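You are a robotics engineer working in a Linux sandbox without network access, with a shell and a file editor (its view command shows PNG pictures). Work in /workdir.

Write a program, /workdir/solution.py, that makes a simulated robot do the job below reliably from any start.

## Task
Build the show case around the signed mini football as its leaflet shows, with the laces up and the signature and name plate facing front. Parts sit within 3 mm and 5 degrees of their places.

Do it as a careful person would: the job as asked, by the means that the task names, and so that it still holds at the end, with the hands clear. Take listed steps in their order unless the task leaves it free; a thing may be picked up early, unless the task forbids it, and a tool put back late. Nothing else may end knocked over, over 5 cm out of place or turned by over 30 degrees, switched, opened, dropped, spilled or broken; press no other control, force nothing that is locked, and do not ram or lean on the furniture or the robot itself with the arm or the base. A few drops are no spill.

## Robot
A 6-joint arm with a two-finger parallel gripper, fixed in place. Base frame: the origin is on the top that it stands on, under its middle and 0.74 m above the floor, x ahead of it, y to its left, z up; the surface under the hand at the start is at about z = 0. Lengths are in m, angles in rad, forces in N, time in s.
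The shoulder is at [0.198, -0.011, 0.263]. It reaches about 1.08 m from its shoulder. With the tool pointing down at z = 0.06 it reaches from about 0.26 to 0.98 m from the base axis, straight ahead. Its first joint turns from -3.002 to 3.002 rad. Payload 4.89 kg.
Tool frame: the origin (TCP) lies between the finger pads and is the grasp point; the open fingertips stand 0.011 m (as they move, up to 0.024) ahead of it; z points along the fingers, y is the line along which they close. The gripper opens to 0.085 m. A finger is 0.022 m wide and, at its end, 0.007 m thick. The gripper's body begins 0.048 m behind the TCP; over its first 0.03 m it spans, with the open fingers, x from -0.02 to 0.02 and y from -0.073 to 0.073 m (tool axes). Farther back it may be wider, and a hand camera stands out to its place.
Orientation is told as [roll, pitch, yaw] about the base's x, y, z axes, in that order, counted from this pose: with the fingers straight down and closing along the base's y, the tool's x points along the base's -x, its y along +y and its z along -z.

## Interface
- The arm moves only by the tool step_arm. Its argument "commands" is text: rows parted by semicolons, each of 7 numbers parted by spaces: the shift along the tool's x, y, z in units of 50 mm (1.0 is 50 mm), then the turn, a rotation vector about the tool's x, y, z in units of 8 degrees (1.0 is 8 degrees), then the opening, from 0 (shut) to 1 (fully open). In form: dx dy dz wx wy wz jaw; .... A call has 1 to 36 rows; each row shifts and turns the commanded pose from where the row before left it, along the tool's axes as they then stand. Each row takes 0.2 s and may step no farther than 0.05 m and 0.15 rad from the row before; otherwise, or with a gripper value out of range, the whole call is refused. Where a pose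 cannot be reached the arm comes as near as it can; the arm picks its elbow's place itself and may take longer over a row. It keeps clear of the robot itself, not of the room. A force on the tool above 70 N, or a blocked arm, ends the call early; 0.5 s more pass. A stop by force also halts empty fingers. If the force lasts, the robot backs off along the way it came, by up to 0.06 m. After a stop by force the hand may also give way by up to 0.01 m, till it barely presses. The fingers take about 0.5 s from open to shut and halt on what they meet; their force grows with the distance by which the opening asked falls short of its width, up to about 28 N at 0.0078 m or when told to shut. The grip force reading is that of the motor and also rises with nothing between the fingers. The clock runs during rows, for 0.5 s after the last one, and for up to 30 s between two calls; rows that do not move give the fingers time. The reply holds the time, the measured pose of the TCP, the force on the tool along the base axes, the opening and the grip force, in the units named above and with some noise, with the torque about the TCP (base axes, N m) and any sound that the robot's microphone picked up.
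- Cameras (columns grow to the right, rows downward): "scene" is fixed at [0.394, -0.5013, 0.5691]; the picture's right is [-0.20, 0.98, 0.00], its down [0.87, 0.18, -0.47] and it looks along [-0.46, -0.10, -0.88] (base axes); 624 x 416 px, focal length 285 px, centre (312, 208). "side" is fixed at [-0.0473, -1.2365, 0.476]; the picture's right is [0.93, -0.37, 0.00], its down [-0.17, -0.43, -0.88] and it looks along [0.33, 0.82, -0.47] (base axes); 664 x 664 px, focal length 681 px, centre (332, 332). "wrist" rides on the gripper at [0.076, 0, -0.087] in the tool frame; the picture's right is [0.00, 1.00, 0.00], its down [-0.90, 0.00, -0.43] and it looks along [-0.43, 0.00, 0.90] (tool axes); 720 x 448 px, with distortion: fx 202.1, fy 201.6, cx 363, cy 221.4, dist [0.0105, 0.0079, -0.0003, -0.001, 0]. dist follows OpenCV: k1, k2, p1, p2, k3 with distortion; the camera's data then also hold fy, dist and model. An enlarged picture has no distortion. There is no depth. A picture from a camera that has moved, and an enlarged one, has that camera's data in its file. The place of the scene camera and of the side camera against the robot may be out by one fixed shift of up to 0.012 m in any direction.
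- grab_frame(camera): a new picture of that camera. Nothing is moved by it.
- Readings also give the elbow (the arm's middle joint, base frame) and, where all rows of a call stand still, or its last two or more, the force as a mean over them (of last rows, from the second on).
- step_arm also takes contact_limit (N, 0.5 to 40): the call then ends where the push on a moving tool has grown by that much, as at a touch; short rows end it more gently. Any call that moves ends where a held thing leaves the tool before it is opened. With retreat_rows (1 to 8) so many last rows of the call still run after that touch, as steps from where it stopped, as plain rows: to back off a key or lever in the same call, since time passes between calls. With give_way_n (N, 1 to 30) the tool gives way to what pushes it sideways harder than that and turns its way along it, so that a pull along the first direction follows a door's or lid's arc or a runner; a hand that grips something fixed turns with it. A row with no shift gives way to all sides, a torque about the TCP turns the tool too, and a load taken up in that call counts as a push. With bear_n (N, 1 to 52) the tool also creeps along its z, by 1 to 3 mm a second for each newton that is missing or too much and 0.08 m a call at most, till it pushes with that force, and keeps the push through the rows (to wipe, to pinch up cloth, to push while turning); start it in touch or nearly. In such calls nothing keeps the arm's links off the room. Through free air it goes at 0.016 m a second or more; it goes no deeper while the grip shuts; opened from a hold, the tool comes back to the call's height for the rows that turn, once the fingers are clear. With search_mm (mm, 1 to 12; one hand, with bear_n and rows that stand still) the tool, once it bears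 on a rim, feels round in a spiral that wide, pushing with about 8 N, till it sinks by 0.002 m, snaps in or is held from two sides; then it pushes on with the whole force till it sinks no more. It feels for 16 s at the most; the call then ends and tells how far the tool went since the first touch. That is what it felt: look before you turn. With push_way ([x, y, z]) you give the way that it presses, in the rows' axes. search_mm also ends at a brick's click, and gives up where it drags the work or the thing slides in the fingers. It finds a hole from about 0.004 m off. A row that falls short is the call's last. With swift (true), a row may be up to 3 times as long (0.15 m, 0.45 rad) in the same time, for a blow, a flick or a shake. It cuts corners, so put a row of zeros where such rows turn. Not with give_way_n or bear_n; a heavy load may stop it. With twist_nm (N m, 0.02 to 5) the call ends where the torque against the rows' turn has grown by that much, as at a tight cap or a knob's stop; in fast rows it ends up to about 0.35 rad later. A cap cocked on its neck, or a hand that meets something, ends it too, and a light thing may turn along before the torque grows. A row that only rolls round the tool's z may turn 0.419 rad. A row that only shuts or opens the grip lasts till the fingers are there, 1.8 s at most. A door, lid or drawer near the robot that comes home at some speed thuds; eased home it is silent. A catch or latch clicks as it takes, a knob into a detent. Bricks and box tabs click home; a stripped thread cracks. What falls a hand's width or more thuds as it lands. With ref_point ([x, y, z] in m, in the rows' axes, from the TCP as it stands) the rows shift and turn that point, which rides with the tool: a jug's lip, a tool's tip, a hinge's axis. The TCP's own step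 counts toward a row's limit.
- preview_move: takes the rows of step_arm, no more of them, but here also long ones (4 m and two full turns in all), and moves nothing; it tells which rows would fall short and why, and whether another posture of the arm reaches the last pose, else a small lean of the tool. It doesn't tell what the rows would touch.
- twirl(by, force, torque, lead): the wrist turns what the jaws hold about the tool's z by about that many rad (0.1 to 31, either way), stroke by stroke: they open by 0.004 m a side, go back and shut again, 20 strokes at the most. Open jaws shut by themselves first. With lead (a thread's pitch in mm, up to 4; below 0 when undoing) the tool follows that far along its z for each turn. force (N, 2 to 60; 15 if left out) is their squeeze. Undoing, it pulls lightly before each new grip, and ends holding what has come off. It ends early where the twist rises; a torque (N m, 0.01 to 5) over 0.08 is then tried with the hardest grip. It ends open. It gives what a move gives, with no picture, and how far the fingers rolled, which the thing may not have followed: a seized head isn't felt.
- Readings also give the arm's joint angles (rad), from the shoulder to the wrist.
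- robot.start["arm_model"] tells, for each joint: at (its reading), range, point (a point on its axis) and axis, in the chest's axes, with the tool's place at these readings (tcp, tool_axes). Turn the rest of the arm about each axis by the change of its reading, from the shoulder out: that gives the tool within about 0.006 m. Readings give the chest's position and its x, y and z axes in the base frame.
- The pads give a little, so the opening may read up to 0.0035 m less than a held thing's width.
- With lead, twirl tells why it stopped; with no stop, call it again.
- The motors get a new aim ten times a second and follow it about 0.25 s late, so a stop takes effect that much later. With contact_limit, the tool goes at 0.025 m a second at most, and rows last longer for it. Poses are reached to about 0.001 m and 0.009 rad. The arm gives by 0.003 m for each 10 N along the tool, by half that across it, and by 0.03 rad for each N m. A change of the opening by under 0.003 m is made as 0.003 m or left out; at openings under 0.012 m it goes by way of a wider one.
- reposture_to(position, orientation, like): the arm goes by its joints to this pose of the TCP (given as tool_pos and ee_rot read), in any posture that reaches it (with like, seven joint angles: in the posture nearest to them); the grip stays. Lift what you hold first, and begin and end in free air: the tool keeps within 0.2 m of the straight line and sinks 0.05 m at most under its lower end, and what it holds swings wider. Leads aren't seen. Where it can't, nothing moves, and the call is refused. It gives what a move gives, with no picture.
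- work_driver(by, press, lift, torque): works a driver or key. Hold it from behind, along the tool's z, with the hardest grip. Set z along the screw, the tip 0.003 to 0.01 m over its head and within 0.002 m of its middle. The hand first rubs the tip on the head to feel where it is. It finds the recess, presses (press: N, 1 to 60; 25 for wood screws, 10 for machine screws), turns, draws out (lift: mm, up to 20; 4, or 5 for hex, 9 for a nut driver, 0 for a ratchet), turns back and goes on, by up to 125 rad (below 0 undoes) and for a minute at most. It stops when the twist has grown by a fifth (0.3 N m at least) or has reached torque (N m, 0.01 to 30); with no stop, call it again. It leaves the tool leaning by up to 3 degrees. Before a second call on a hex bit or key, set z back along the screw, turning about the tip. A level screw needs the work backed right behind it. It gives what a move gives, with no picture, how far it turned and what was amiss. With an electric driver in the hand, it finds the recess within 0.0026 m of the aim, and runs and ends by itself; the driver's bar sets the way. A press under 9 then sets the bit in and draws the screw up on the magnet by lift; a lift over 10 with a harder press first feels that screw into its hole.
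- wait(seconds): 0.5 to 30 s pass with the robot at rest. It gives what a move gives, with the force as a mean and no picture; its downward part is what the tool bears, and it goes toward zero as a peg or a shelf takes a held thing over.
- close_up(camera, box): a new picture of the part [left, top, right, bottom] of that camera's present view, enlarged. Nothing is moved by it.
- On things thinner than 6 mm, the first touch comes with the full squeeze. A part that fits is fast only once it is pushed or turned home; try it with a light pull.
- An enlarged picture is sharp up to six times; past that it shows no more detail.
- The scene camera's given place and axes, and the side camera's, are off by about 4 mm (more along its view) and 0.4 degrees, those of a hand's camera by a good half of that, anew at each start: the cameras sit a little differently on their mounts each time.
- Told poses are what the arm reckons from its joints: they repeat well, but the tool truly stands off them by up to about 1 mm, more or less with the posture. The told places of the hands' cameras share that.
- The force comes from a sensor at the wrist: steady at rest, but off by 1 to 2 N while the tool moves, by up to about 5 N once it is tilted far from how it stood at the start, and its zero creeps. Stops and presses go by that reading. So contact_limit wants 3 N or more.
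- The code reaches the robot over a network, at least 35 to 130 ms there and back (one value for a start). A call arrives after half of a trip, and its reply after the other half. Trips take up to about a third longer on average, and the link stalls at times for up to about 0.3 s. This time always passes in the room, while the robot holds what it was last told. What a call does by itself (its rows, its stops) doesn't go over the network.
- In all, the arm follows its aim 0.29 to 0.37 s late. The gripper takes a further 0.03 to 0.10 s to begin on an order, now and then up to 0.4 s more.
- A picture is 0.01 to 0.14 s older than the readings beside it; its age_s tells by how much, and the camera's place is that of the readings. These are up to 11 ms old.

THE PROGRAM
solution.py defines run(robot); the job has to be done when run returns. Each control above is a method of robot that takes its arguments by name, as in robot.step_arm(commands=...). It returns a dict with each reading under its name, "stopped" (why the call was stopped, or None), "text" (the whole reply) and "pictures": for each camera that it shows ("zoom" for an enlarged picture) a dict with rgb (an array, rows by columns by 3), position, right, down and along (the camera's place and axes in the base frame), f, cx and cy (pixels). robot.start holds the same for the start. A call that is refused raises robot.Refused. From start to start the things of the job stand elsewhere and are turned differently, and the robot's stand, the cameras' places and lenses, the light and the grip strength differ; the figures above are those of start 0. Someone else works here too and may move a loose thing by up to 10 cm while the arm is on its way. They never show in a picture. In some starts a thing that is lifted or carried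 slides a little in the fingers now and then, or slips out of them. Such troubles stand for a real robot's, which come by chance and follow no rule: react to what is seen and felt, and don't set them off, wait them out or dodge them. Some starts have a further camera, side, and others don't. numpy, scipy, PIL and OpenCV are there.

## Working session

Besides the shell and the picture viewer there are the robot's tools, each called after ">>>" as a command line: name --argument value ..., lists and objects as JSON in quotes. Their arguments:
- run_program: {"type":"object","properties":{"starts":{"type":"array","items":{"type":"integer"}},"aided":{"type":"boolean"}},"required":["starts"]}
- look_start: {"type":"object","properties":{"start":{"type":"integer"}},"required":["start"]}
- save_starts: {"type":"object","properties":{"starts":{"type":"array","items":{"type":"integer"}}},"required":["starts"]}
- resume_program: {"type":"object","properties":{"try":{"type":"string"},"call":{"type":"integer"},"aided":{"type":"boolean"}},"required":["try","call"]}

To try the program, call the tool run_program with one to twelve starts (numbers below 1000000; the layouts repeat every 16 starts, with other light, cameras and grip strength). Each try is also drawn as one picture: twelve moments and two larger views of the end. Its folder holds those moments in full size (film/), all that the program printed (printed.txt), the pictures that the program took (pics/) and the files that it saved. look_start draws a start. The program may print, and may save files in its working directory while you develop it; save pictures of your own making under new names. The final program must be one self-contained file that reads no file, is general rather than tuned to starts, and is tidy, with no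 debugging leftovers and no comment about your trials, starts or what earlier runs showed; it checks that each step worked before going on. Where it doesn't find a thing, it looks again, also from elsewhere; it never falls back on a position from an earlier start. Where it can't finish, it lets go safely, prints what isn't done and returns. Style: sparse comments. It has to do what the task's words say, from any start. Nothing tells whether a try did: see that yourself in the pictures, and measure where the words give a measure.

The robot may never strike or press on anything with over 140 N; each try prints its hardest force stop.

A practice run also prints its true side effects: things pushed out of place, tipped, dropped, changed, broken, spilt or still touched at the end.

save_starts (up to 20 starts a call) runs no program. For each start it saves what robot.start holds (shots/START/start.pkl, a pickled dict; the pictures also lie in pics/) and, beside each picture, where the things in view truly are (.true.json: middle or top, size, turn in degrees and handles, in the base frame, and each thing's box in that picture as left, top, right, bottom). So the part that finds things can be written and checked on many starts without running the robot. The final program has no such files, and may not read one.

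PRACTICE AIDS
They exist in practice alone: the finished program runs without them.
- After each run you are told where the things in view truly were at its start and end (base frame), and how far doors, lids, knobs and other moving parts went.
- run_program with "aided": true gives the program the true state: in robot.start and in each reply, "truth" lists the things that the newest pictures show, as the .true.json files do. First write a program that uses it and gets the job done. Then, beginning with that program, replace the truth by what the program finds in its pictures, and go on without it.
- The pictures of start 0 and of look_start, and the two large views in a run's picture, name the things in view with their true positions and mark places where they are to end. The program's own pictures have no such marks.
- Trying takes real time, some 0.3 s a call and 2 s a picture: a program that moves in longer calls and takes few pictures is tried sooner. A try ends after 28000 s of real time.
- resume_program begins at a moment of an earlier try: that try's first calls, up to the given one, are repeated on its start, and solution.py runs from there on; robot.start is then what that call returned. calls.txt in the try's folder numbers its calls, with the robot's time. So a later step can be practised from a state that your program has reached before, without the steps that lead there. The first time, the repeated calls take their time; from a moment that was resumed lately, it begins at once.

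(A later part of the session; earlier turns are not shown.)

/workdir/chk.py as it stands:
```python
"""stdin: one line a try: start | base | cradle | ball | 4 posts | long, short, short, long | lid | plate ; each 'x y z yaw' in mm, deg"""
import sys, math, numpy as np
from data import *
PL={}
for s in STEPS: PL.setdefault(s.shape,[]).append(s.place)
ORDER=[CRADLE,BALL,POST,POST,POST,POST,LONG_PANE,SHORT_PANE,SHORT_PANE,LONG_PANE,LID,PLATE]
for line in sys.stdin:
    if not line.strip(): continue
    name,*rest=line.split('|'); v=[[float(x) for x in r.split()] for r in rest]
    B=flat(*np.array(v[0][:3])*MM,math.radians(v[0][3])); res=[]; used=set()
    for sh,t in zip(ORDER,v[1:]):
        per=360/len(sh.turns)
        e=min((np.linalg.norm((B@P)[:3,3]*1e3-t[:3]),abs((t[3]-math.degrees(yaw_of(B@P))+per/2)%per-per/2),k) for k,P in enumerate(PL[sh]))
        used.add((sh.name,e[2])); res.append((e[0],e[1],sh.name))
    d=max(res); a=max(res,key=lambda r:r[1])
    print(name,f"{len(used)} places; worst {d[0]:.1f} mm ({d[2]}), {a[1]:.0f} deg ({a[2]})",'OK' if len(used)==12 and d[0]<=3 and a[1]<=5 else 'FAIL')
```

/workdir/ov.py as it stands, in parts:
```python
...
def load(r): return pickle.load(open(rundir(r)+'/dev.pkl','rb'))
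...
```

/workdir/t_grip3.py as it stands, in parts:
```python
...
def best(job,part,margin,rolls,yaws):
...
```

```bash
cd /workdir && python3 chk.py <<'EOF'
104|285 -522 11 0|285 -513 25 180|285 -513 54 -1|223 -467 53 -90|347 -468 53 -91|223 -557 53 -91|346 -558 53 -90|285 -558 59 0|347 -513 59 -90|224 -513 59 -90|286 -468 59 0|285 -513 105 179|284 -583 27 0
105|324 -506 11 84|315 -505 25 -96|314 -503 54 84|264 -562 53 -96|276 -438 53 -96|353 -570 53 -96|365 -447 53 -96|270 -501 59 -96|321 -443 59 -6|309 -566 59 -6|359 -509 59 -95|314 -504 105 -96|384 -511 27 84
106|239 -458 11 -92|249 -458 25 -92|249 -460 54 -92|207 -395 53 -92|202 -518 53 -92|297 -398 53 -92|292 -522 53 -93|204 -456 59 -92|252 -396 59 -3|247 -520 59 -2|294 -459 59 -92|249 -458 105 -92|179 -455 27 -92
107|238 -488 11 -90|248 -489 25 91|247 -489 54 -90|203 -427 53 -90|204 -551 53 -89|293 -426 53 -90|294 -550 53 -89|203 -488 59 91|247 -427 59 -179|248 -550 59 -179|293 -488 59 -89|248 -488 105 -90|178 -488 27 -90
108|201 -447 11 101|191 -449 25 -79|191 -450 54 101|247 -501 53 -79|223 -380 53 -78|159 -519 53 -79|135 -397 53 -78|236 -441 59 -79|202 -510 59 -169|178 -389 59 -169|147 -458 59 -79|191 -450 105 -79|260 -436 27 101
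109|197 -511 11 -84|206 -510 25 -84|208 -511 54 -84|155 -454 53 -83|169 -576 53 -84|244 -444 53 -83|258 -566 53 -84|162 -515 59 -84|199 -449 59 -174|212 -571 59 -174|251 -505 59 -84|207 -510 105 -84|137 -518 27 -84
110|234 -510 11 -94|243 -511 25 86|243 -512 54 -94|203 -445 53 -94|194 -569 53 -94|293 -452 53 -94|284 -575 53 -95|199 -507 59 -94|247 -449 59 -4|238 -572 59 -4|289 -513 59 -94|243 -510 105 -94|174 -505 27 -94
111|312 -459 11 81|303 -458 25 -99|303 -458 54 81|249 -512 53 -99|268 -389 53 -99|337 -526 53 -99|356 -403 53 -99|258 -450 59 -99|313 -396 59 -9|294 -519 59 -9|347 -466 59 -99|302 -458 105 -99|372 -469 27 81
EOF
sed -n 900,1463p solution.py | cut -c1-130 | head -300
```

```text
104 12 places; worst 1.4 mm (post), 1 deg (football) OK
105 12 places; worst 2.0 mm (football), 1 deg (long pane) OK
106 12 places; worst 1.7 mm (football), 1 deg (post) OK
107 12 places; worst 1.6 mm (post), 1 deg (cradle) OK
108 12 places; worst 1.9 mm (short pane), 1 deg (post) OK
109 12 places; worst 1.7 mm (football), 1 deg (post) OK
110 12 places; worst 1.6 mm (football), 1 deg (post) OK
111 12 places; worst 1.5 mm (long pane), 0 deg (cradle) OK
WALL = [box((290, 0, 500), (100, 2000, 500))]


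class Part:
    def __init__(self, shape, T):
        self.shape, self.pose, self.built_in = shape, T, False
        self.holder = moved(flat(*T[:3, 3], yaw_of(T)), shape.holder)

    def boxes(self):
        return moved(self.pose, self.shape.bulk)

    def outer(self, margin):
        return apply(self.pose, signs(3) * (self.shape.half + margin))


class Bench:
    def __init__(self, camera):
        self.camera, self.arm = camera, camera.arm
        self.parts, self.base, self.boards, self.fixtures, self.mistaken = [], None, [], [], []

    def loose(self, shape):
        return [p for p in self.parts if p.shape.kind is shape and not p.built_in]

    def obstacles(self, part):
        return self.boards + self.fixtures + [b for p in self.parts for b in p.holder + (p.boxes() if p is not part else [])]

    def ground(self, T):
        """The height of what lies under a pose."""
        return max(B[2, 3] + half[2] for B, half in TABLE + self.boards + self.base.boxes()
                   if inside([np.r_[T[:2, 3], B[2, 3]]], [(B, half)])[0])

    def looks_at(self, part, views, offset=np.eye(4)):
        cover = [b for p in self.parts for b in p.holder + (moved(p.pose, p.shape.opaque) if p is not part else [])]
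        return looks_at(part.shape, [view.behind(cover) for view in views], offset)

    def measure(self, part, views, *args, **options):
        return fit(self.looks_at(part, views), part.pose, *args, **options)

    def sweep_table(self, stations):
        """Views from the stations, beginning at the nearer end, and the area that they show."""
        ends = [np.linalg.norm(self.arm.pose[:2, 3] - stations[k]) for k in (0, -1)]
        views = self.camera.scan([(at, at) for at in (stations if ends[0] < ends[1] else stations[::-1])], 0.25)
        return views, np.min(stations, axis=0) - 0.3, np.minimum(np.max(stations, axis=0) + 0.3, (0.55, 0.3))

    def look_around(self, middle, half=0.17):
        """Views of a square of the table from three sides, and its corners."""
        middle = np.array(middle[:2])
        eyes = [middle + (0.1 * math.cos(angle), 0.1 * math.sin(angle)) for angle in np.radians((20, 140, 260))]
        return self.camera.scan([(eye, middle) for eye in eyes], half), middle - half, middle + half

    def survey(self):
        views, low, high = self.sweep_table(STATIONS)
        self.camera.balance(views)
        self.find_base(views, low, high)
        for attempt in range(3):
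            if self.calibrate():
                break
            self.find_base(*self.look_around(self.base.pose[:3, 3], 0.22))
        else:
            raise Trouble("the base cannot be measured")
        for view in views:
            view.frame = view.told @ self.camera.mount
        for quality, T in search(BOARD, views, low, high, 4):
            if quality > 0.2 and clearance(moved(T, BOARD.bulk), self.boards) > -10 * MM:
                self.boards += moved(T, BOARD.bulk)
                views += self.camera.scan([(T[:2, 3], T[:2, 3])], 0.13)
        self.take_stock(views, low, high, fallen=False)

    def find_base(self, *sight):
        for stations in (STATIONS, OUTER_STATIONS, None):
            found = search(BASE, *sight, 2, best=1)
            if found and found[0][0] > 0.2:
                if self.base is None:
                    self.base = Part(BASE, found[0][1])
                    self.base.built_in = True
                    self.parts.append(self.base)
                return self.move_base(found[0][1])
            if stations:
                sight = self.sweep_table(stations)
        raise Trouble("the base is nowhere to be seen")

    def move_base(self, T):
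        change = T @ inv(self.base.pose)
        for part in self.parts:
            if part.built_in:
                part.pose = change @ part.pose

    def calibrate(self):
        base, views, poses = self.base, [], []
        first = yaw_of(self.arm.pose @ DOWN)
        for k, height in enumerate((0.3, 0.3, 0.22, 0.3, 0.22, 0.22)):
            yaw = first + k * math.tau / 6
            eye = apply(flat(*base.pose[:2, 3], 0, yaw), (-0.05, 0.075 * (-1) ** k, height))
            view = self.camera.look_from(eye, base.outer(12 * MM), yaw)
            T, share = self.measure(base, [view], [.01, .01, .004, .01, .01, .1], [.006, .006, .004, 0, 0, .04])
            if share < 0.6:
                return False
            views.append(view)
            poses.append(T)
            self.move_base(flat(*T[:2, 3], BASE.rest, yaw_of(T)))
        self.move_base(self.camera.calibrate(base.pose, poses, views))
        return True

    def missing(self, kind):
        return STOCK[kind] - sum(p.shape.kind is kind for p in self.parts)

    def occupied(self):
        return [b for p in self.parts for b in p.holder + p.boxes()]

    def take_stock(self, views, low, high, fallen=True):
        """Finds the missing parts within an area."""
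        for kind in filter(self.missing, STOCK):
            shapes = [kind, *DROPPED.get(kind, ())] if fallen else [kind]
            found = [(quality, Part(shape, T)) for shape in shapes
                     for quality, T in search(shape, views, low, high, 3 * self.missing(kind) + 4)]
            if kind is POST and fallen and len(views) > 1:
                found += self.fallen_posts(views, low, high)
            found = [(quality / self.doubt(part), part) for quality, part in found]
            for certainty, part in sorted(found, key=lambda item: -item[0]):
                if self.missing(kind) and certainty > 1 and self.may_be(part):
                    self.parts.append(part)
        behind = corners(self.boards + self.occupied())[:, 0].max() + 0.02
        self.arm.keep_out = moved(pose(behind * X), LEAFLET + WALL)

    def fallen_posts(self, views, low, high):
        for score, T in bars(views, low, high, self.occupied(), 8):
            looks = self.looks_at(Part(LYING_POST, T), views)
            T, _ = fit(looks, T, [.01, .006, .012, .05, .15, .1], [.012, .004, .012, 0, .06, .03], reaches=ROUGH[:2])
            T, share = best_of(fit(looks, T @ pose(turn=roll * X), [.005, .003, .005, .3, .1, .1],
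                                   [.004, .002, .003, 0, 0, 0], reaches=ROUGH[1:]) for roll in (0, 0.5, -0.5))
            if abs(T[2, 0]) > 0.6:
                yield score * share, Part(LEANING_POST, max((T @ E for E in ON_END), key=lambda P: P[2, 2]))
            else:
                yield score * share, Part(LYING_POST, T)

    def doubt(self, part):
        """How clearly a part must be seen; more so where it was not to be expected, or was mistaken before."""
        doubt = 0.32 if part.shape is LYING_POST or part.shape in DROPPED[POST] else 0.24
        if part.holder and clearance(part.holder, self.boards) > 2 * MM:
            doubt = 0.4
        return doubt * 1.4 ** sum(p.shape is part.shape and gap(p.pose, part.pose)[0] < 0.01 for p in self.mistaken)

    def may_be(self, part):
        """Whether a part would be clear of the others and, if it has fallen, rest on something."""
        if part.shape is part.shape.kind:
            return clearance(part.boxes(), self.occupied() + STAND) > -1.5 * MM
        sunk = 15 * MM if part.shape is LEANING_POST else 4 * MM
        others = [b for p in self.parts if p is not self.base for b in p.holder + p.boxes()] + self.boards + TABLE + STAND
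        room = clearance(part.boxes(), others), clearance(part.boxes(), self.base.boxes())
        return room[0] > -4 * MM and room[1] > -sunk and min(room) < 3 * MM

    def fetch(self, kind):
        """The loose part of this kind that is nearest to the base; any that is missing is looked for first."""
        places = [self.base.pose[:2, 3], *(board[:2, 3] for board, _ in self.boards)]
        for middle in places + ([] if self.loose(kind) else STATIONS + OUTER_STATIONS):
            if self.missing(kind):
                with contextlib.suppress(NoViewpoint):
                    self.take_stock(*self.look_around(middle))
        if not self.loose(kind):
            raise Trouble(f"no {kind.name} is to be seen")
        return min(self.loose(kind), key=lambda p: (bool(p.holder), gap(p.pose, self.base.pose)[0]))

    def side_views(self, part):
        """Views of a part from two sides, its front and back where they can be had."""
        x, y = unit(part.pose[:3, :2].T * (1, 1, 0))
        y = y * np.sign(y @ (self.arm.pose[:3, 3] - part.pose[:3, 3]) + 1e-9)
        views = []
        tiers = (0.16, VIEW_Z, 0.2), (0.3, LOW_VIEW_Z, 0.6)
        for (distance, height, unseen), side in itertools.product(tiers, (y, -y, x, -x)):
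            eye = np.r_[(part.pose[:3, 3] + distance * side)[:2], height]
            if len(views) < 2 and hidden(part.outer(0), eye, STAND).mean() < unseen:
                with contextlib.suppress(NoViewpoint):
                    views.append(self.camera.look_from(eye, part.outer(12 * MM)))
        return views

    def inspect(self, part):
        """Measures a part from its sides, and tells its front by the writing."""
        shape, views = part.shape, self.side_views(part)
        looks, rolls = self.looks_at(part, views), (0, 0.4, -0.4) if shape is LYING_POST else (0,)
        fits = [fit(looks, part.pose @ pose(turn=roll * X), [.01, .01, .004, *shape.wobble, .1],
                    [.006, .006, .009, 0, 0, .06], reaches=ROUGH) for roll in rolls]
        if shape is LYING_POST:
            level = flat(*part.pose[:2, 3], self.ground(part.pose) + shape.rest, yaw_of(part.pose))
            T, share = fit(looks, level, [.01, .01, .0005, 1e-5, 1e-5, .1], [.009, .009, 0, 0, 0, .06], reaches=ROUGH)
            fits = [(T, share + 0.15)] + [(P, found) for P, found in fits if P[2, 3] > level[2, 3] - 2 * MM]
        T, share = best_of(fits)
        if share < shape.proof:
            self.mistaken.append(part)
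            raise Trouble(f"the {shape.name} is not where it was")
        if part.holder and T[2, 3] < shape.rest + 2.5 * MM:
            T[2, 3] = shape.rest
        if shape in (BALL, PLATE):
            marks = [writing(shape, T @ S, views) for S in HALF_TURN]
            marks = [0.055 if mark is None else mark for mark in marks]
            if max(marks) < 1.6 * min(marks):
                raise Trouble(f"the {shape.name} shows no writing")
            T = T @ HALF_TURN[int(np.argmax(marks))]
        part.pose = T

    def lean(self, part, place):
        """How far a part leans in its slot, seen from the end that is farther from the robot."""
        along = part.pose[:3, 0] * np.sign(part.pose[:3, 0] @ (part.pose[:3, 3] - SHOULDER))
        view = self.camera.look_from(np.r_[(part.pose[:3, 3] + 0.17 * along)[:2], 0.3], part.outer(8 * MM))
        self.measure_base()
        part.pose = self.base.pose @ place
        T, share = self.measure(part, [view], [.001, .001, .0005, .2, .003, .01], [0, .0015, 0, .18, 0, 0])
        return gap(T, part.pose)[1] if share > 0.45 else math.inf

    def measure_base(self):
        """Measures the base and the posts in it from where the hand is; tells whether they are still there."""
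        members = [p for p in self.parts if p.built_in and p.shape in (BASE, POST)]
        view = self.camera.shoot(np.vstack([p.outer(3 * MM) for p in members]))
        looks = [look for p in members for look in self.looks_at(p, [view], inv(self.base.pose) @ p.pose)]
        T, share = fit(looks, self.base.pose, [.003, .003, .0002, 1e-4, 1e-4, .02], [.003, .003, 0, 0, 0, .02])
        if share > 0.35:
            self.move_base(T)
        return share > 0.35


# ---------------------------------------------------------------- the job

class Step:
    """A part's place on the base, how far it goes in after passing the rim, and its play (millimetres)."""

    def __init__(self, shape, at, entry, play, yaw=0):
        self.shape, self.entry, self.play = shape, entry * MM, play * MM
        self.place = flat(*np.array(at) * MM, math.radians(yaw))


PLATE_STEP = Step(PLATE, (0, SLOT_Y, 16), 8, 0.6)
STEPS = [Step(CRADLE, (0, CASE_Y, 14), 5, 0.6),
         Step(BALL, (0, CASE_Y, 43.4), 4, 1.0),
         PLATE_STEP,
         *(Step(POST, (i * POST_X, CASE_Y + j * POST_Y, 41.5), 14, 0.45) for i, j in signs(2)),
         *(Step(SHORT_PANE, (i * POST_X, CASE_Y, 48), 75, 0.6, yaw=90) for i in (-1, 1)),
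         *(Step(LONG_PANE, (0, CASE_Y + j * POST_Y, 48), 75, 0.6) for j in (1, -1)),
         Step(LID, (0, CASE_Y, 94), 8.5, 1.2)]
PROBES = np.array([(0, 0), (0, 0), (1, 0), (-1, 0), (0, 1), (0, -1), (2, 0), (-2, 0), (3, 0), (-3, 0)]) * 0.8 * MM
HOVER, MEASURING_HEIGHT = 7 * MM, 40 * MM
SKEWS = np.radians([0, 15, -15, 30, -30])


def grasps(shape, skews):
    """The tool's poses on a part, each with its width, bite and skew, and how much speaks against it."""
    for grip, flip, off, lean, skew in itertools.product(shape.grips, (0, 180), shape.off_middle, shape.leans, skews):
        width, tip, bite = np.array(grip[1:]) * MM
        pads = pose(turn=math.radians(grip[0] + flip) * Z) @ pose(off * (1 - abs(lean) / 2) * X, skew * X)
        depth = (bite / 2 - 11 * MM * abs(math.sin(lean))) / math.cos(lean) - fingertip(width)
        grasp = pads @ pose((tip + bite / 2) * Z) @ DOWN @ pose(turn=lean * Y) @ pose(depth * Z)
        yield grasp, width, bite, abs(skew), 4 * (abs(lean) + abs(skew)) + 30 * off - 0.6 * bite / MM


class Hold:
    """How a part is gripped: the tool's pose on it, and where it then is in the hand."""

    def __init__(self, part, grasp, width, bite, skew, place):
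        self.part, self.grasp, self.width, self.bite, self.skew, self.place = part, grasp, width, bite, skew, place
        self.in_hand, self.origin = inv(grasp), part.pose
        self.lift = (22 if part.shape.kind.holder else 4) * MM * Z
        upright = (part.pose @ grasp)[2, 2] < -0.99
        self.backoff = pose(-(bite + 0.02 if upright else 0.07) * Z)

    def note(self, tool, keep=(1, 1, 1)):
        """Takes the part's measured pose, as far as flat pads let it lie so."""
        slip = inv(tool) @ self.part.pose @ self.grasp
        turns = (1, 1, 1) if self.part.shape.kind in (BALL, LID) else Y
        self.in_hand = pose(slip[:3, 3] * keep, turn_of(slip) * turns) @ inv(self.grasp)


class Job:
    def __init__(self, robot):
        self.arm = Arm(robot)
        self.camera = Camera(robot, self.arm)
        self.bench = Bench(self.camera)
        self.hold, self.done, self.blocked = None, 0, []

    def holds(self, part, place, skews):
        """Ways to take a part and put it at a place (given from the base), the best first."""
        shape, others, options = part.shape, self.bench.obstacles(part) + TABLE + STAND + self.arm.keep_out, []
        for grasp, width, bite, skew, drawback in grasps(shape, skews):
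            hand, take = hand_at(width + 12 * MM), part.pose @ grasp
            room = clearance(moved(take, hand), others) if within_limits(take) else 0
            for S in shape.turns if room > 0 else ():
                hold = Hold(part, grasp, width, bite, skew, place @ S)
                put = self.bench.base.pose @ hold.place @ grasp
                if put[2, 2] < -0.58 and within_limits(put):
                    rising = [shifted(take, hold.lift), *(shifted(take @ hold.backoff, z * Z) for z in (0, 0.03, 0.06))]
                    load = hand + moved(hold.in_hand, shape.bulk)
                    least = min(room, clearance(moved(put, hand) + moved(rising[0], hand), others), 4 * MM,
                                clearance([b for T in rising for b in moved(T, load)], STAND))
                    turning = abs(swing(self.arm.pose, take)) + abs(swing(take, put))
                    failed = sum(np.less(gap(take, T), (0.03, 0.2)).all() for T in self.blocked)
                    if least > 0:
                        options.append((drawback + 0.1 * turning + 2 * failed - least / MM, hold))
        return [hold for _, hold in sorted(options, key=lambda option: option[0])]

    def choose_hold(self, part, place, skews=SKEWS[:1]):
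        """The best hold that the arm can reach, if there is one."""
        for hold in self.holds(part, place, skews)[:30]:
            take, put = part.pose @ hold.grasp, self.bench.base.pose @ hold.place @ hold.grasp
```

```bash
cd /workdir && sed -n 1200,1463p solution.py; ls runs/053_start104/pics | tail -5; ls runs/053_start104/film
```

```text
            above = take @ hold.backoff
            if self.arm.can_follow(route(self.arm.pose, above) + [take, above] + route(above, shifted(put, -10 * MM * Z))):
                return hold
        return None

    def approach(self, hold):
        self.arm.jaw = (hold.width + 12 * MM) / FULL_OPENING
        self.arm.travel(hold.part.pose @ hold.grasp @ hold.backoff)

    def close_on(self, hold):
        arm, name = self.arm, hold.part.shape.name
        if arm.follow([hold.part.pose @ hold.grasp], step=5 * MM, rest=2, contact_limit=6):
            self.blocked.append(hold.part.pose @ hold.grasp)
            arm.go(arm.pose @ hold.backoff, step=10 * MM)
            raise Trouble(f"the fingers met something at the {name}")
        arm.grip(0)
        if not -2.5 * MM < arm.width - hold.width < 1.5 * MM + 0.025 * hold.skew:
            self.let_go()
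            raise Trouble(f"the fingers missed the {name}")

    def take(self, part, step):
        self.bench.inspect(part)
        if part.shape is LYING_POST:
            self.stand_up(part)
            raise Trouble("a post had fallen")
        hold = self.choose_hold(part, step.place)
        if hold is None:
            raise Trouble(f"no way to put the {part.shape.name} in from where it was")
        self.pick_up(hold)

    def stand_up(self, part):
        """Stands up a post that lies free on a board; any other fallen post is first laid there."""
        bench, found, across = self.bench, part.pose, np.linspace(-0.07, 0.07, 5)
        spots = [board @ flat(x, y, half[2], yaw)
                 for (board, half), x, y, yaw in itertools.product(bench.boards, across, across, (0, math.pi / 2))]
        others = bench.obstacles(part)[len(bench.boards):]
        flat_on_board = found[2, 2] > 0.9999 and 5 * MM < bench.ground(found) < 15 * MM
        for spot in sorted(spots, key=lambda spot: -clearance(moved(spot, LYING_POST.bulk), others))[:6]:
            upright, lying = inv(bench.base.pose) @ shifted(spot, POST.half[2] * Z), shifted(spot, LYING_POST.rest * Z)
            hold = self.choose_hold(part, upright) if flat_on_board else None
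            if hold is None:
                part.pose = lying
                onward = self.choose_hold(part, upright)
                part.pose = found
                hold = onward and self.choose_hold(part, inv(bench.base.pose) @ lying @ ON_END[0], SKEWS)
            if hold:
                self.pick_up(hold)
                hold.origin = bench.base.pose @ hold.place
                return self.put_back()
        self.drag(part, others + STAND + self.arm.keep_out)

    def drag(self, part, others):
        """Drags a post that cannot be gripped, under the shut fingertips, to where the hand has most room."""
        arm, level, options = self.arm, flat(*part.pose[:3, 3], yaw_of(part.pose)), []
        grips = [moved(level @ S @ pose(0.04 * X, lean * Y) @ pose(0.02 * Z) @ DOWN, hand_at(0.027))
                 for S in HALF_TURN for lean in (0, 0.4)]
        for turn, angle in itertools.product(QUARTER_TURNS[1::2], np.radians(np.arange(0, 360, 6))):
            touch = level @ turn @ pose((LYING_POST.half[2] + fingertip(0)) * Z) @ DOWN
            for length in np.arange(0.01, 0.16, 0.01):
                way = pose(length * (pose(turn=angle * Z) @ level)[:3, 0])
                both = moved(way @ level, LYING_POST.bulk) + moved(way @ touch, hand_at(0))
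                free = clearance(both, others) > 0 and clearance(both, self.bench.boards) > -3 * MM
                if not (free and within_limits(way @ touch)):
                    break
                room = min(max(clearance(moved(way, grip), others) for grip in grips), 12 * MM)
                options.append((room - 0.03 * gap(way @ level, self.bench.base.pose)[0], touch, way))
        if options:
            _, touch, way = max(options, key=lambda option: option[0])
            arm.jaw = 0
            arm.travel(shifted(touch, 0.1 * Z))
            free = not arm.follow([shifted(touch, 6 * MM * Z)], step=5 * MM, contact_limit=4)
            if free and arm.feel_down(touch[2, 3] - 6 * MM, 3):
                arm.follow([way @ arm.pose], step=4 * MM, contact_limit=8)
                part.pose = way @ part.pose
            arm.go(shifted(arm.pose, 0.1 * Z), step=10 * MM)

    def pick_up(self, hold):
        arm, part = self.arm, hold.part
        self.approach(hold)
        view = self.camera.shoot(part.outer(5 * MM))
        part.pose, share = self.bench.measure(part, [view], [.002, .002, .001, .01, .005, .02], [.002, .002, .002, 0, 0, 0])
        if share < 0.7 * part.shape.proof:
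            raise Trouble(f"the {part.shape.name} is not where it was")
        self.close_on(hold)
        self.hold = hold
        self.bench.fixtures += part.holder
        hold.note(arm.pose, keep=(1, 0, 1))
        hold.origin = arm.pose @ hold.in_hand
        arm.go(shifted(arm.pose, hold.lift), shifted(arm.pose @ hold.backoff, hold.lift), step=8 * MM)

    def still_held(self):
        return self.hold is not None and self.arm.width > 0.5 * self.hold.width

    def measure_held(self, turn=0.06):
        """Measures the part in the hand, where it may have slid down and turned between the pads."""
        arm, hold, part = self.arm, self.hold, self.hold.part
        last = arm.pose @ hold.in_hand
        top = shifted(last, ((arm.pose @ inv(hold.grasp)) - last)[2, 3] * Z)
        starts = [shifted(top, -slide * Z) for slide in np.arange(0, hold.bite, 6 * MM)]
        view = self.camera.shoot(np.vstack([apply(T, signs(3) * (part.shape.half + 6 * MM)) for T in starts]))
        looks = self.bench.looks_at(part, [view])
        pads = flat(*apply(arm.pose, (fingertip(arm.width) - hold.bite / 2) * Z), yaw_of(arm.pose @ DOWN))
        loose = 0.02 if part.shape.kind in (BALL, LID) else 0.001
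        prior = [.0004, .001, .004, loose, .001 + turn / 3, loose]
        fits = [fit(looks, last, prior, [0, .001, 0, 0, 0, 0], pads, FINE[1:])]
        fits += [fit(looks, T, prior, [0, .001, .0035, 0, turn, 0], pads) for T in starts]
        scores = [share + level_share(looks, T) + 0.12 * (k == 0) for k, (T, share) in enumerate(fits)]
        part.pose, share = fits[np.argmax(scores)]
        if share < 0.15 or not self.still_held():
            raise Trouble(f"the {part.shape.name} does not sit in the hand")
        hold.note(arm.pose)

    def let_go(self):
        self.hold = None
        self.arm.grip(self.arm.width + 10 * MM)
        self.arm.go(self.arm.pose @ pose(-35 * MM * Z), step=10 * MM)

    def seat(self, goal, entry, play, aside):
        """One attempt at lowering the held part to the goal; tells whether it got there, else lifts it clear."""
        arm, hold = self.arm, self.hold

        def short():
            return (arm.pose @ hold.in_hand)[2, 3] - goal[2, 3]

        across = unit(arm.pose[:3, 1] * (1, 1, 0))
        over = shifted(goal @ inv(hold.in_hand), aside[0] * np.cross(across, Z) + aside[1] * across + (entry + HOVER) * Z)
        ends = signs(3) * hold.part.shape.half
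        feet = apply(hold.in_hand, ends[ends @ goal[2, :3] < 0])
        free = not arm.follow([over], step=5 * MM, contact_limit=4)
        free = free and arm.settle(over, feet, 0.45 * play) and not arm.feel_down(over[2, 3] - HOVER - 2 * MM, 2.5)
        if free and entry > 20 * MM:
            free = not arm.follow([shifted(arm.pose, (12 * MM - short()) * Z)], step=2.5 * MM, contact_limit=4)
        if free:
            arm.feel_down((goal @ hold.grasp)[2, 3] - 0.6 * MM, 3)
        near = min(entry / 2, 3 * MM)
        if short() > near or not self.still_held():
            self.measure_held(turn=0)
        if short() < near:
            hold.part.pose = arm.pose @ hold.in_hand
            return True
        arm.go(shifted(arm.pose, max(entry + MEASURING_HEIGHT - short(), 0) * Z), step=8 * MM)
        return False

    def put(self, step):
        bench, hold, part = self.bench, self.hold, self.hold.part
        self.arm.travel(shifted(bench.base.pose @ hold.place, (step.entry + MEASURING_HEIGHT) * Z) @ inv(hold.in_hand))
        for aside in PROBES:
            self.measure_held()
            if not bench.measure_base():
                raise BaseMoved("the base is not where it was")
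            if self.seat(bench.base.pose @ hold.place, step.entry, step.play, aside):
                break
        else:
            raise Trouble(f"the {part.shape.name} does not go in")
        self.let_go()
        if not self.check(part, step):
            raise Trouble(f"the {part.shape.name} is not in its place")

    def check(self, part, step):
        """Counts a part as built in if it is seen at its place; the name plate may still be tipped."""
        bench, slack = self.bench, (5 if step is PLATE_STEP else 2.5) * MM
        bench.measure_base()
        part.shape, part.pose = step.shape, bench.base.pose @ step.place
        for look in (lambda: [self.camera.shoot(part.outer(5 * MM))], lambda: bench.side_views(part)):
            T, share = bench.measure(part, look(), [.002, .002, .003, .02, .02, .03], [.002, .002, .006, 0, 0, 0])
            distance, angle = gap(T, part.pose)
            if share > step.shape.proof and distance < slack and angle < math.radians(4):
                part.pose, part.built_in = shifted(part.pose, (T - part.pose)[:3, 3] * (.5, .5, 0)), True
                part.holder = []
                return True
        return False

    def straighten_plate(self):
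        """The name plate has play in its slot and may tip; a pinch sets it upright again."""
        part = next(p for p in self.bench.parts if p.shape is PLATE)
        for attempt in range(5):
            with contextlib.suppress(Trouble):
                if self.bench.lean(part, PLATE_STEP.place) < math.radians(2.8):
                    return
                hold = self.choose_hold(part, PLATE_STEP.place)
                if hold is None:
                    break
                self.approach(hold)
                self.bench.measure_base()
                part.pose = self.bench.base.pose @ PLATE_STEP.place
                self.close_on(hold)
                self.let_go()
        print("the name plate may not stand upright")

    def put_back(self):
        """Sets a held part down where it was taken."""
        arm, hold = self.arm, self.hold
        arm.travel(shifted(hold.origin, (14 * MM + MEASURING_HEIGHT) * Z) @ inv(hold.in_hand))
        for aside in PROBES if hold.part.holder else ():
            with contextlib.suppress(Trouble):
                self.measure_held()
                if self.seat(hold.origin, 14 * MM, 0.6 * MM, aside):
                    break
        else:
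            with contextlib.suppress(Trouble):
                self.measure_held()
            goal = hold.origin @ inv(hold.in_hand)
            arm.follow([shifted(goal, 15 * MM * Z)], step=5 * MM, contact_limit=4)
            arm.feel_down(goal[2, 3] - 3 * MM, 2.5)
        hold.part.pose = hold.origin
        self.let_go()

    def recover(self, part, step):
        """Empties the hand and looks again where a part was last; it may have dropped into its place."""
        if self.still_held():
            with contextlib.suppress(Trouble):
                self.put_back()
            if self.still_held():
                raise Trouble(f"the {part.shape.name} cannot be set down")
        hold, last = self.hold, part.pose
        if hold:
            last = self.arm.pose @ hold.in_hand
            self.let_go()
            if np.linalg.norm((self.bench.base.pose @ step.place - last)[:2, 3]) < 0.03 and self.check(part, step):
                return
        self.bench.parts.remove(part)
        with contextlib.suppress(NoViewpoint):
            self.bench.take_stock(*self.bench.look_around(last[:2, 3]))

    def build(self):
        self.arm.come_forward()
        self.bench.survey()
        for step in STEPS:
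            for attempt in range(10):
                part = self.bench.fetch(step.shape)
                try:
                    self.take(part, step)
                    self.put(step)
                    break
                except Trouble as trouble:
                    print(f"trying again: {trouble}")
                    self.recover(part, step)
                    if part.built_in:
                        break
                    if isinstance(trouble, BaseMoved):
                        self.bench.find_base(*self.bench.look_around(self.bench.base.pose[:3, 3], 0.22))
            else:
                raise Trouble(f"the {step.shape.name} failed too often")
            self.done += 1
            if step in STEPS[3:-2]:
                self.straighten_plate()

    def withdraw(self):
        with contextlib.suppress(Trouble):
            if self.still_held():
                self.put_back()
        with contextlib.suppress(Trouble):
            self.arm.go(shifted(self.arm.pose, max(0.0, TRAVEL_Z + 0.04 - self.arm.pose[2, 3]) * Z))


def run(robot):
    job = Job(robot)
    try:
        job.build()
        print("the show case is built")
    except Trouble as trouble:
        print(f"stopped: {trouble}; not built in: {', '.join(step.shape.name for step in STEPS[job.done:])}")
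    finally:
        job.withdraw()
625_zoom.png
642_zoom.json
642_zoom.png
643_zoom.json
643_zoom.png
00_0s.png
01_37s.png
02_79s.png
03_114s.png
04_147s.png
05_216s.png
06_277s.png
07_384s.png
08_478s.png
09_658s.png
10_770s.png
11_856s.png
```

>>> run_program --starts '[112,113,114,115]' --aided false

```text
start 112: the program ran to its end; ended at 888 s after 654 calls; force stops 0; side effects: none; picture: runs/054_start112/film.png
truly, at the start (base frame, m): show case base middle [0.204, -0.512, 0.011], turned -91.0 degrees; ball cradle middle [0.234, -0.335, 0.017], turned -105.0 degrees; signed mini football middle [0.367, -0.329, 0.035], turned -90.0 degrees; grooved post middle [0.225, -0.785, 0.054], turned -90.0 degrees; grooved post middle [0.225, -0.847, 0.054], turned -90.0 degrees; grooved post middle [0.325, -0.785, 0.054], turned -90.0 degrees; grooved post middle [0.325, -0.847, 0.054], turned -90.0 degrees; long clear pane middle [0.364, -0.683, 0.046], turned -90.0 degrees; short clear pane middle [0.19, -0.683, 0.046], turned -90.0 degrees; short clear pane middle [0.306, -0.683, 0.046], turned -90.0 degrees; long clear pane middle [0.248, -0.683, 0.046], turned -90.0 degrees; show case lid middle [0.243, -0.203, 0.025], turned -90.0 degrees; name plate middle [0.365, -0.194, 0.022], turned -90.0 degrees
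truly, at the end (base frame, m): show case base middle [0.204, -0.512, 0.011], turned -91.0 degrees; ball cradle middle [0.214, -0.512, 0.025], turned -91.0 degrees; signed mini football middle [0.214, -0.513, 0.054], turned -91.0 degrees; grooved post middle [0.17, -0.45, 0.053], turned -91.0 degrees; grooved post middle [0.169, -0.573, 0.053], turned -90.0 degrees; grooved post middle [0.259, -0.451, 0.053], turned -91.0 degrees; grooved post middle [0.258, -0.575, 0.053], turned -90.0 degrees; long clear pane middle [0.169, -0.511, 0.059], turned -91.0 degrees; short clear pane middle [0.215, -0.451, 0.059], turned 0.0 degrees; short clear pane middle [0.214, -0.574, 0.059], turned 179.0 degrees; long clear pane middle [0.258, -0.513, 0.059], turned -91.0 degrees; show case lid middle [0.214, -0.513, 0.105], turned -91.0 degrees; name plate middle [0.144, -0.512, 0.027], turned -90.0 degrees; pane board middle [0.278, -0.745, 0.012], turned -90.0 degrees; leaflet middle [0.55, -0.51, 0.133], turned -95.0 degrees; football board middle [0.299, -0.254, 0.009], turned -90.0 degrees
trying again: the cradle does not sit in the hand
trying again: the arm did not get there (stopped in row 7: the held thing left the tool; the commanded pose is now the measured one)
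the show case is built

start 113: the program ran to its end; ended at 743 s after 541 calls; force stops 0; side effects: none; picture: runs/054_start113/film.png
truly, at the start (base frame, m): show case base middle [0.206, -0.451, 0.011], turned 101.0 degrees; ball cradle middle [0.19, -0.304, 0.017], turned -127.0 degrees; signed mini football middle [0.365, -0.262, 0.035], turned -83.0 degrees; grooved post middle [0.225, -0.735, 0.054], turned -90.0 degrees; grooved post middle [0.225, -0.797, 0.054], turned -90.0 degrees; grooved post middle [0.325, -0.735, 0.054], turned -90.0 degrees; grooved post middle [0.325, -0.797, 0.054], turned -90.0 degrees; long clear pane middle [0.364, -0.633, 0.046], turned -90.0 degrees; short clear pane middle [0.19, -0.633, 0.046], turned -90.0 degrees; short clear pane middle [0.306, -0.633, 0.046], turned -90.0 degrees; long clear pane middle [0.248, -0.633, 0.046], turned -90.0 degrees; show case lid middle [0.226, -0.151, 0.025], turned -83.0 degrees; name plate middle [0.346, -0.128, 0.022], turned -83.0 degrees; pane board middle [0.275, -0.695, 0.012], turned -90.0 degrees; leaflet middle [0.574, -0.451, 0.133], turned -90.0 degrees
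truly, at the end (base frame, m): show case base middle [0.206, -0.451, 0.011], turned 101.0 degrees; ball cradle middle [0.196, -0.453, 0.025], turned -79.0 degrees; signed mini football middle [0.197, -0.453, 0.054], turned 101.0 degrees; grooved post middle [0.253, -0.505, 0.053], turned -79.0 degrees; grooved post middle [0.229, -0.383, 0.053], turned -79.0 degrees; grooved post middle [0.164, -0.522, 0.053], turned -79.0 degrees; grooved post middle [0.14, -0.401, 0.053], turned -78.0 degrees; long clear pane middle [0.241, -0.444, 0.059], turned -79.0 degrees; short clear pane middle [0.207, -0.514, 0.059], turned -169.0 degrees; short clear pane middle [0.184, -0.392, 0.059], turned -169.0 degrees; long clear pane middle [0.153, -0.462, 0.059], turned -79.0 degrees; show case lid middle [0.195, -0.452, 0.105], turned -79.0 degrees; name plate middle [0.265, -0.438, 0.027], turned 101.0 degrees; pane board middle [0.275, -0.695, 0.012], turned -90.0 degrees; football board middle [0.284, -0.196, 0.009], turned -83.0 degrees; leaflet middle [0.574, -0.451, 0.133], turned -90.0 degrees
the show case is built

start 114: the program ran to its end; ended at 768 s after 571 calls; force stops 0; side effects: none; picture: runs/054_start114/film.png
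truly, at the start (base frame, m): show case base middle [0.301, -0.5, 0.011], turned 75.0 degrees; ball cradle middle [0.217, -0.35, 0.017], turned -106.0 degrees; signed mini football middle [0.359, -0.312, 0.035], turned -84.0 degrees; grooved post middle [0.225, -0.785, 0.054], turned -90.0 degrees; grooved post middle [0.225, -0.847, 0.054], turned -90.0 degrees; grooved post middle [0.325, -0.785, 0.054], turned -90.0 degrees; grooved post middle [0.325, -0.847, 0.054], turned -90.0 degrees; long clear pane middle [0.364, -0.683, 0.046], turned -90.0 degrees; short clear pane middle [0.19, -0.683, 0.046], turned -90.0 degrees; short clear pane middle [0.306, -0.683, 0.046], turned -90.0 degrees; long clear pane middle [0.248, -0.683, 0.046], turned -90.0 degrees; show case lid middle [0.222, -0.199, 0.025], turned -84.0 degrees; name plate middle [0.342, -0.178, 0.022], turned -84.0 degrees; leaflet middle [0.56, -0.486, 0.133], turned -90.0 degrees; football board middle [0.279, -0.245, 0.009], turned -84.0 degrees; yellow towel middle [0.404, 0.025, 0.023], its own corners [[0.306, -0.022, 0.003], [0.431, 0.007, 0.003], [0.474, 0.111, 0.003], [0.266, 0.035, 0.003]], 26% lying open
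truly, at the end (base frame, m): show case base middle [0.301, -0.5, 0.011], turned 75.0 degrees; ball cradle middle [0.292, -0.497, 0.025], turned -105.0 degrees; signed mini football middle [0.292, -0.496, 0.054], turned 75.0 degrees; grooved post middle [0.232, -0.545, 0.053], turned -105.0 degrees; grooved post middle [0.265, -0.425, 0.053], turned -105.0 degrees; grooved post middle [0.319, -0.569, 0.053], turned -106.0 degrees; grooved post middle [0.351, -0.449, 0.053], turned -105.0 degrees; long clear pane middle [0.336, -0.509, 0.059], turned -105.0 degrees; short clear pane middle [0.308, -0.437, 0.059], turned -15.0 degrees; short clear pane middle [0.275, -0.556, 0.059], turned -15.0 degrees; long clear pane middle [0.248, -0.485, 0.059], turned -105.0 degrees; show case lid middle [0.291, -0.497, 0.105], turned -105.0 degrees; name plate middle [0.359, -0.515, 0.027], turned 75.0 degrees; leaflet middle [0.56, -0.486, 0.133], turned -90.0 degrees; pane board middle [0.276, -0.745, 0.012], turned -90.0 degrees; football board middle [0.279, -0.245, 0.009], turned -84.0 degrees
the show case is built

start 115: the program ran to its end; ended at 734 s after 558 calls; force stops 0; side effects: none; picture: runs/054_start115/film.png
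truly, at the start (base frame, m): show case base middle [0.309, -0.408, 0.011], turned 166.0 degrees; ball cradle middle [0.225, -0.257, 0.017], turned -85.0 degrees; signed mini football middle [0.356, -0.23, 0.035], turned -85.0 degrees; grooved post middle [0.225, -0.685, 0.054], turned -90.0 degrees; grooved post middle [0.225, -0.747, 0.054], turned -90.0 degrees; grooved post middle [0.325, -0.685, 0.054], turned -90.0 degrees; grooved post middle [0.325, -0.747, 0.054], turned -90.0 degrees; long clear pane middle [0.364, -0.583, 0.046], turned -90.0 degrees; short clear pane middle [0.19, -0.583, 0.046], turned -90.0 degrees; short clear pane middle [0.306, -0.583, 0.046], turned -90.0 degrees; long clear pane middle [0.248, -0.583, 0.046], turned -90.0 degrees; show case lid middle [0.222, -0.113, 0.025], turned -85.0 degrees; name plate middle [0.343, -0.095, 0.022], turned -85.0 degrees; leaflet middle [0.547, -0.432, 0.133], turned -99.0 degrees; yellow towel middle [0.404, 0.125, 0.023], its own corners [[0.306, 0.078, 0.003], [0.431, 0.107, 0.003], [0.474, 0.211, 0.003], [0.266, 0.135, 0.003]], 26% lying open; football board middle [0.278, -0.161, 0.009], turned -85.0 degrees
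truly, at the end (base frame, m): show case base middle [0.309, -0.408, 0.011], turned 166.0 degrees; ball cradle middle [0.307, -0.418, 0.025], turned -14.0 degrees; signed mini football middle [0.307, -0.418, 0.054], turned 165.0 degrees; grooved post middle [0.356, -0.476, 0.053], turned -105.0 degrees; grooved post middle [0.236, -0.446, 0.053], turned -104.0 degrees; grooved post middle [0.378, -0.39, 0.053], turned -104.0 degrees; grooved post middle [0.258, -0.359, 0.053], turned -104.0 degrees; long clear pane middle [0.296, -0.461, 0.059], turned -14.0 degrees; short clear pane middle [0.247, -0.403, 0.059], turned -104.0 degrees; short clear pane middle [0.367, -0.432, 0.059], turned -104.0 degrees; long clear pane middle [0.317, -0.374, 0.059], turned -14.0 degrees; show case lid middle [0.306, -0.417, 0.105], turned -14.0 degrees; name plate middle [0.323, -0.35, 0.027], turned 166.0 degrees; leaflet middle [0.547, -0.432, 0.133], turned -99.0 degrees; football board middle [0.278, -0.161, 0.009], turned -85.0 degrees; pane board middle [0.275, -0.645, 0.012], turned -90.0 degrees
the show case is built
```

```bash
cd /workdir && cat > fronts.py <<'EOF'
"""For each try: the late hand-camera picture that best shows the case from its front, cropped."""
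import sys, glob, json, math, numpy as np, cv2
bases={100:(233,-518,-90),101:(194,-508,-91),102:(232,-403,-97),103:(264,-412,-9),104:(285,-522,0),105:(324,-506,84),106:(239,-458,-92),107:(238,-488,-90),108:(201,-447,101),109:(197,-511,-84),110:(234,-510,-94),111:(312,-459,81)}
tiles=[]
for s,(x,y,yaw) in bases.items():
    d=glob.glob(f'runs/05[2-9]_start{s}')[0]; a=math.radians(yaw); front=np.array([math.sin(a),-math.cos(a),0]); c=np.array([x/1e3,y/1e3,.045])+front*.015
    fs=sorted(glob.glob(d+'/pics/*_zoom.json')); best=None
    n=int(fs[-1].split('/')[-1][:3])
    for f in fs:
        k=int(f.split('/')[-1][:3])
        if k<0.36*n: continue
        j=json.load(open(f)); p=np.array(j['position']); R=np.c_[j['right'],j['down'],j['along']]
        l=(c-p)@R
        if l[2]<.05: continue
        uv=np.array([j['cx'],j['cy']])+j['f']*l[:2]/l[2]; r=j['f']*.06/l[2]
        if not(r*.6<uv[0]<720-r*.6 and r*.6<uv[1]<448-r*.6): continue
        sc=(p-c)@front/np.linalg.norm(p-c)
        if best is None or sc>best[0]: best=(sc,f,uv,r,R)
    sc,f,uv,r,R=best; im=cv2.imread(f[:-4]+'png'); fd=front@R
    ang=math.degrees(math.atan2(fd[1],fd[0]))-90
    M=cv2.getRotationMatrix2D(tuple(map(float,uv)),ang,160/r/1.15); M[:,2]+=160-uv
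    t=cv2.warpAffine(im,M,(320,320),flags=cv2.INTER_CUBIC); cv2.putText(t,f"{s} {f.split('/')[-1][:3]} {sc:.2f}",(4,16),0,.5,(0,255,255),1); tiles.append(t)
cv2.imwrite('fronts.png',np.vstack([np.hstack(tiles[i:i+4]) for i in range(0,12,4)]))
EOF
python3 fronts.py
```

```text
(no output)
```

```bash
cd /workdir && python3 chk.py <<'EOF'
112|204 -512 11 -91|214 -512 25 -91|214 -513 54 -91|170 -450 53 -91|169 -573 53 -90|259 -451 53 -91|258 -575 53 -90|169 -511 59 -91|215 -451 59 0|214 -574 59 179|258 -513 59 -91|214 -513 105 -91|144 -512 27 -90
113|206 -451 11 101|196 -453 25 -79|197 -453 54 101|253 -505 53 -79|229 -383 53 -79|164 -522 53 -79|140 -401 53 -78|241 -444 59 -79|207 -514 59 -169|184 -392 59 -169|153 -462 59 -79|195 -452 105 -79|265 -438 27 101
114|301 -500 11 75|292 -497 25 -105|292 -496 54 75|232 -545 53 -105|265 -425 53 -105|319 -569 53 -106|351 -449 53 -105|336 -509 59 -105|308 -437 59 -15|275 -556 59 -15|248 -485 59 -105|291 -497 105 -105|359 -515 27 75
115|309 -408 11 166|307 -418 25 -14|307 -418 54 165|356 -476 53 -105|236 -446 53 -104|378 -390 53 -104|258 -359 53 -104|296 -461 59 -14|247 -403 59 -104|367 -432 59 -104|317 -374 59 -14|306 -417 105 -14|323 -350 27 166
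EOF
cmp solution.py runs/054_start115/solution.py && echo same; ls -la fronts.png; grep -n -i "stop\|left the tool" runs/054_start112/calls.txt | cut -c1-200 | head; head -3 runs/054_start112/calls.txt | cut -c1-200
```

```text
112 12 places; worst 1.5 mm (post), 1 deg (short pane) OK
113 12 places; worst 1.6 mm (lid), 1 deg (post) OK
114 12 places; worst 1.6 mm (football), 1 deg (post) OK
115 12 places; worst 1.3 mm (post), 1 deg (football) OK
same
-rw-r--r-- 1 agent agent 1777005 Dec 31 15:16 fronts.png
1 0.1 s preview_move
2 3.2 s step_arm
3 3.4 s preview_move
```

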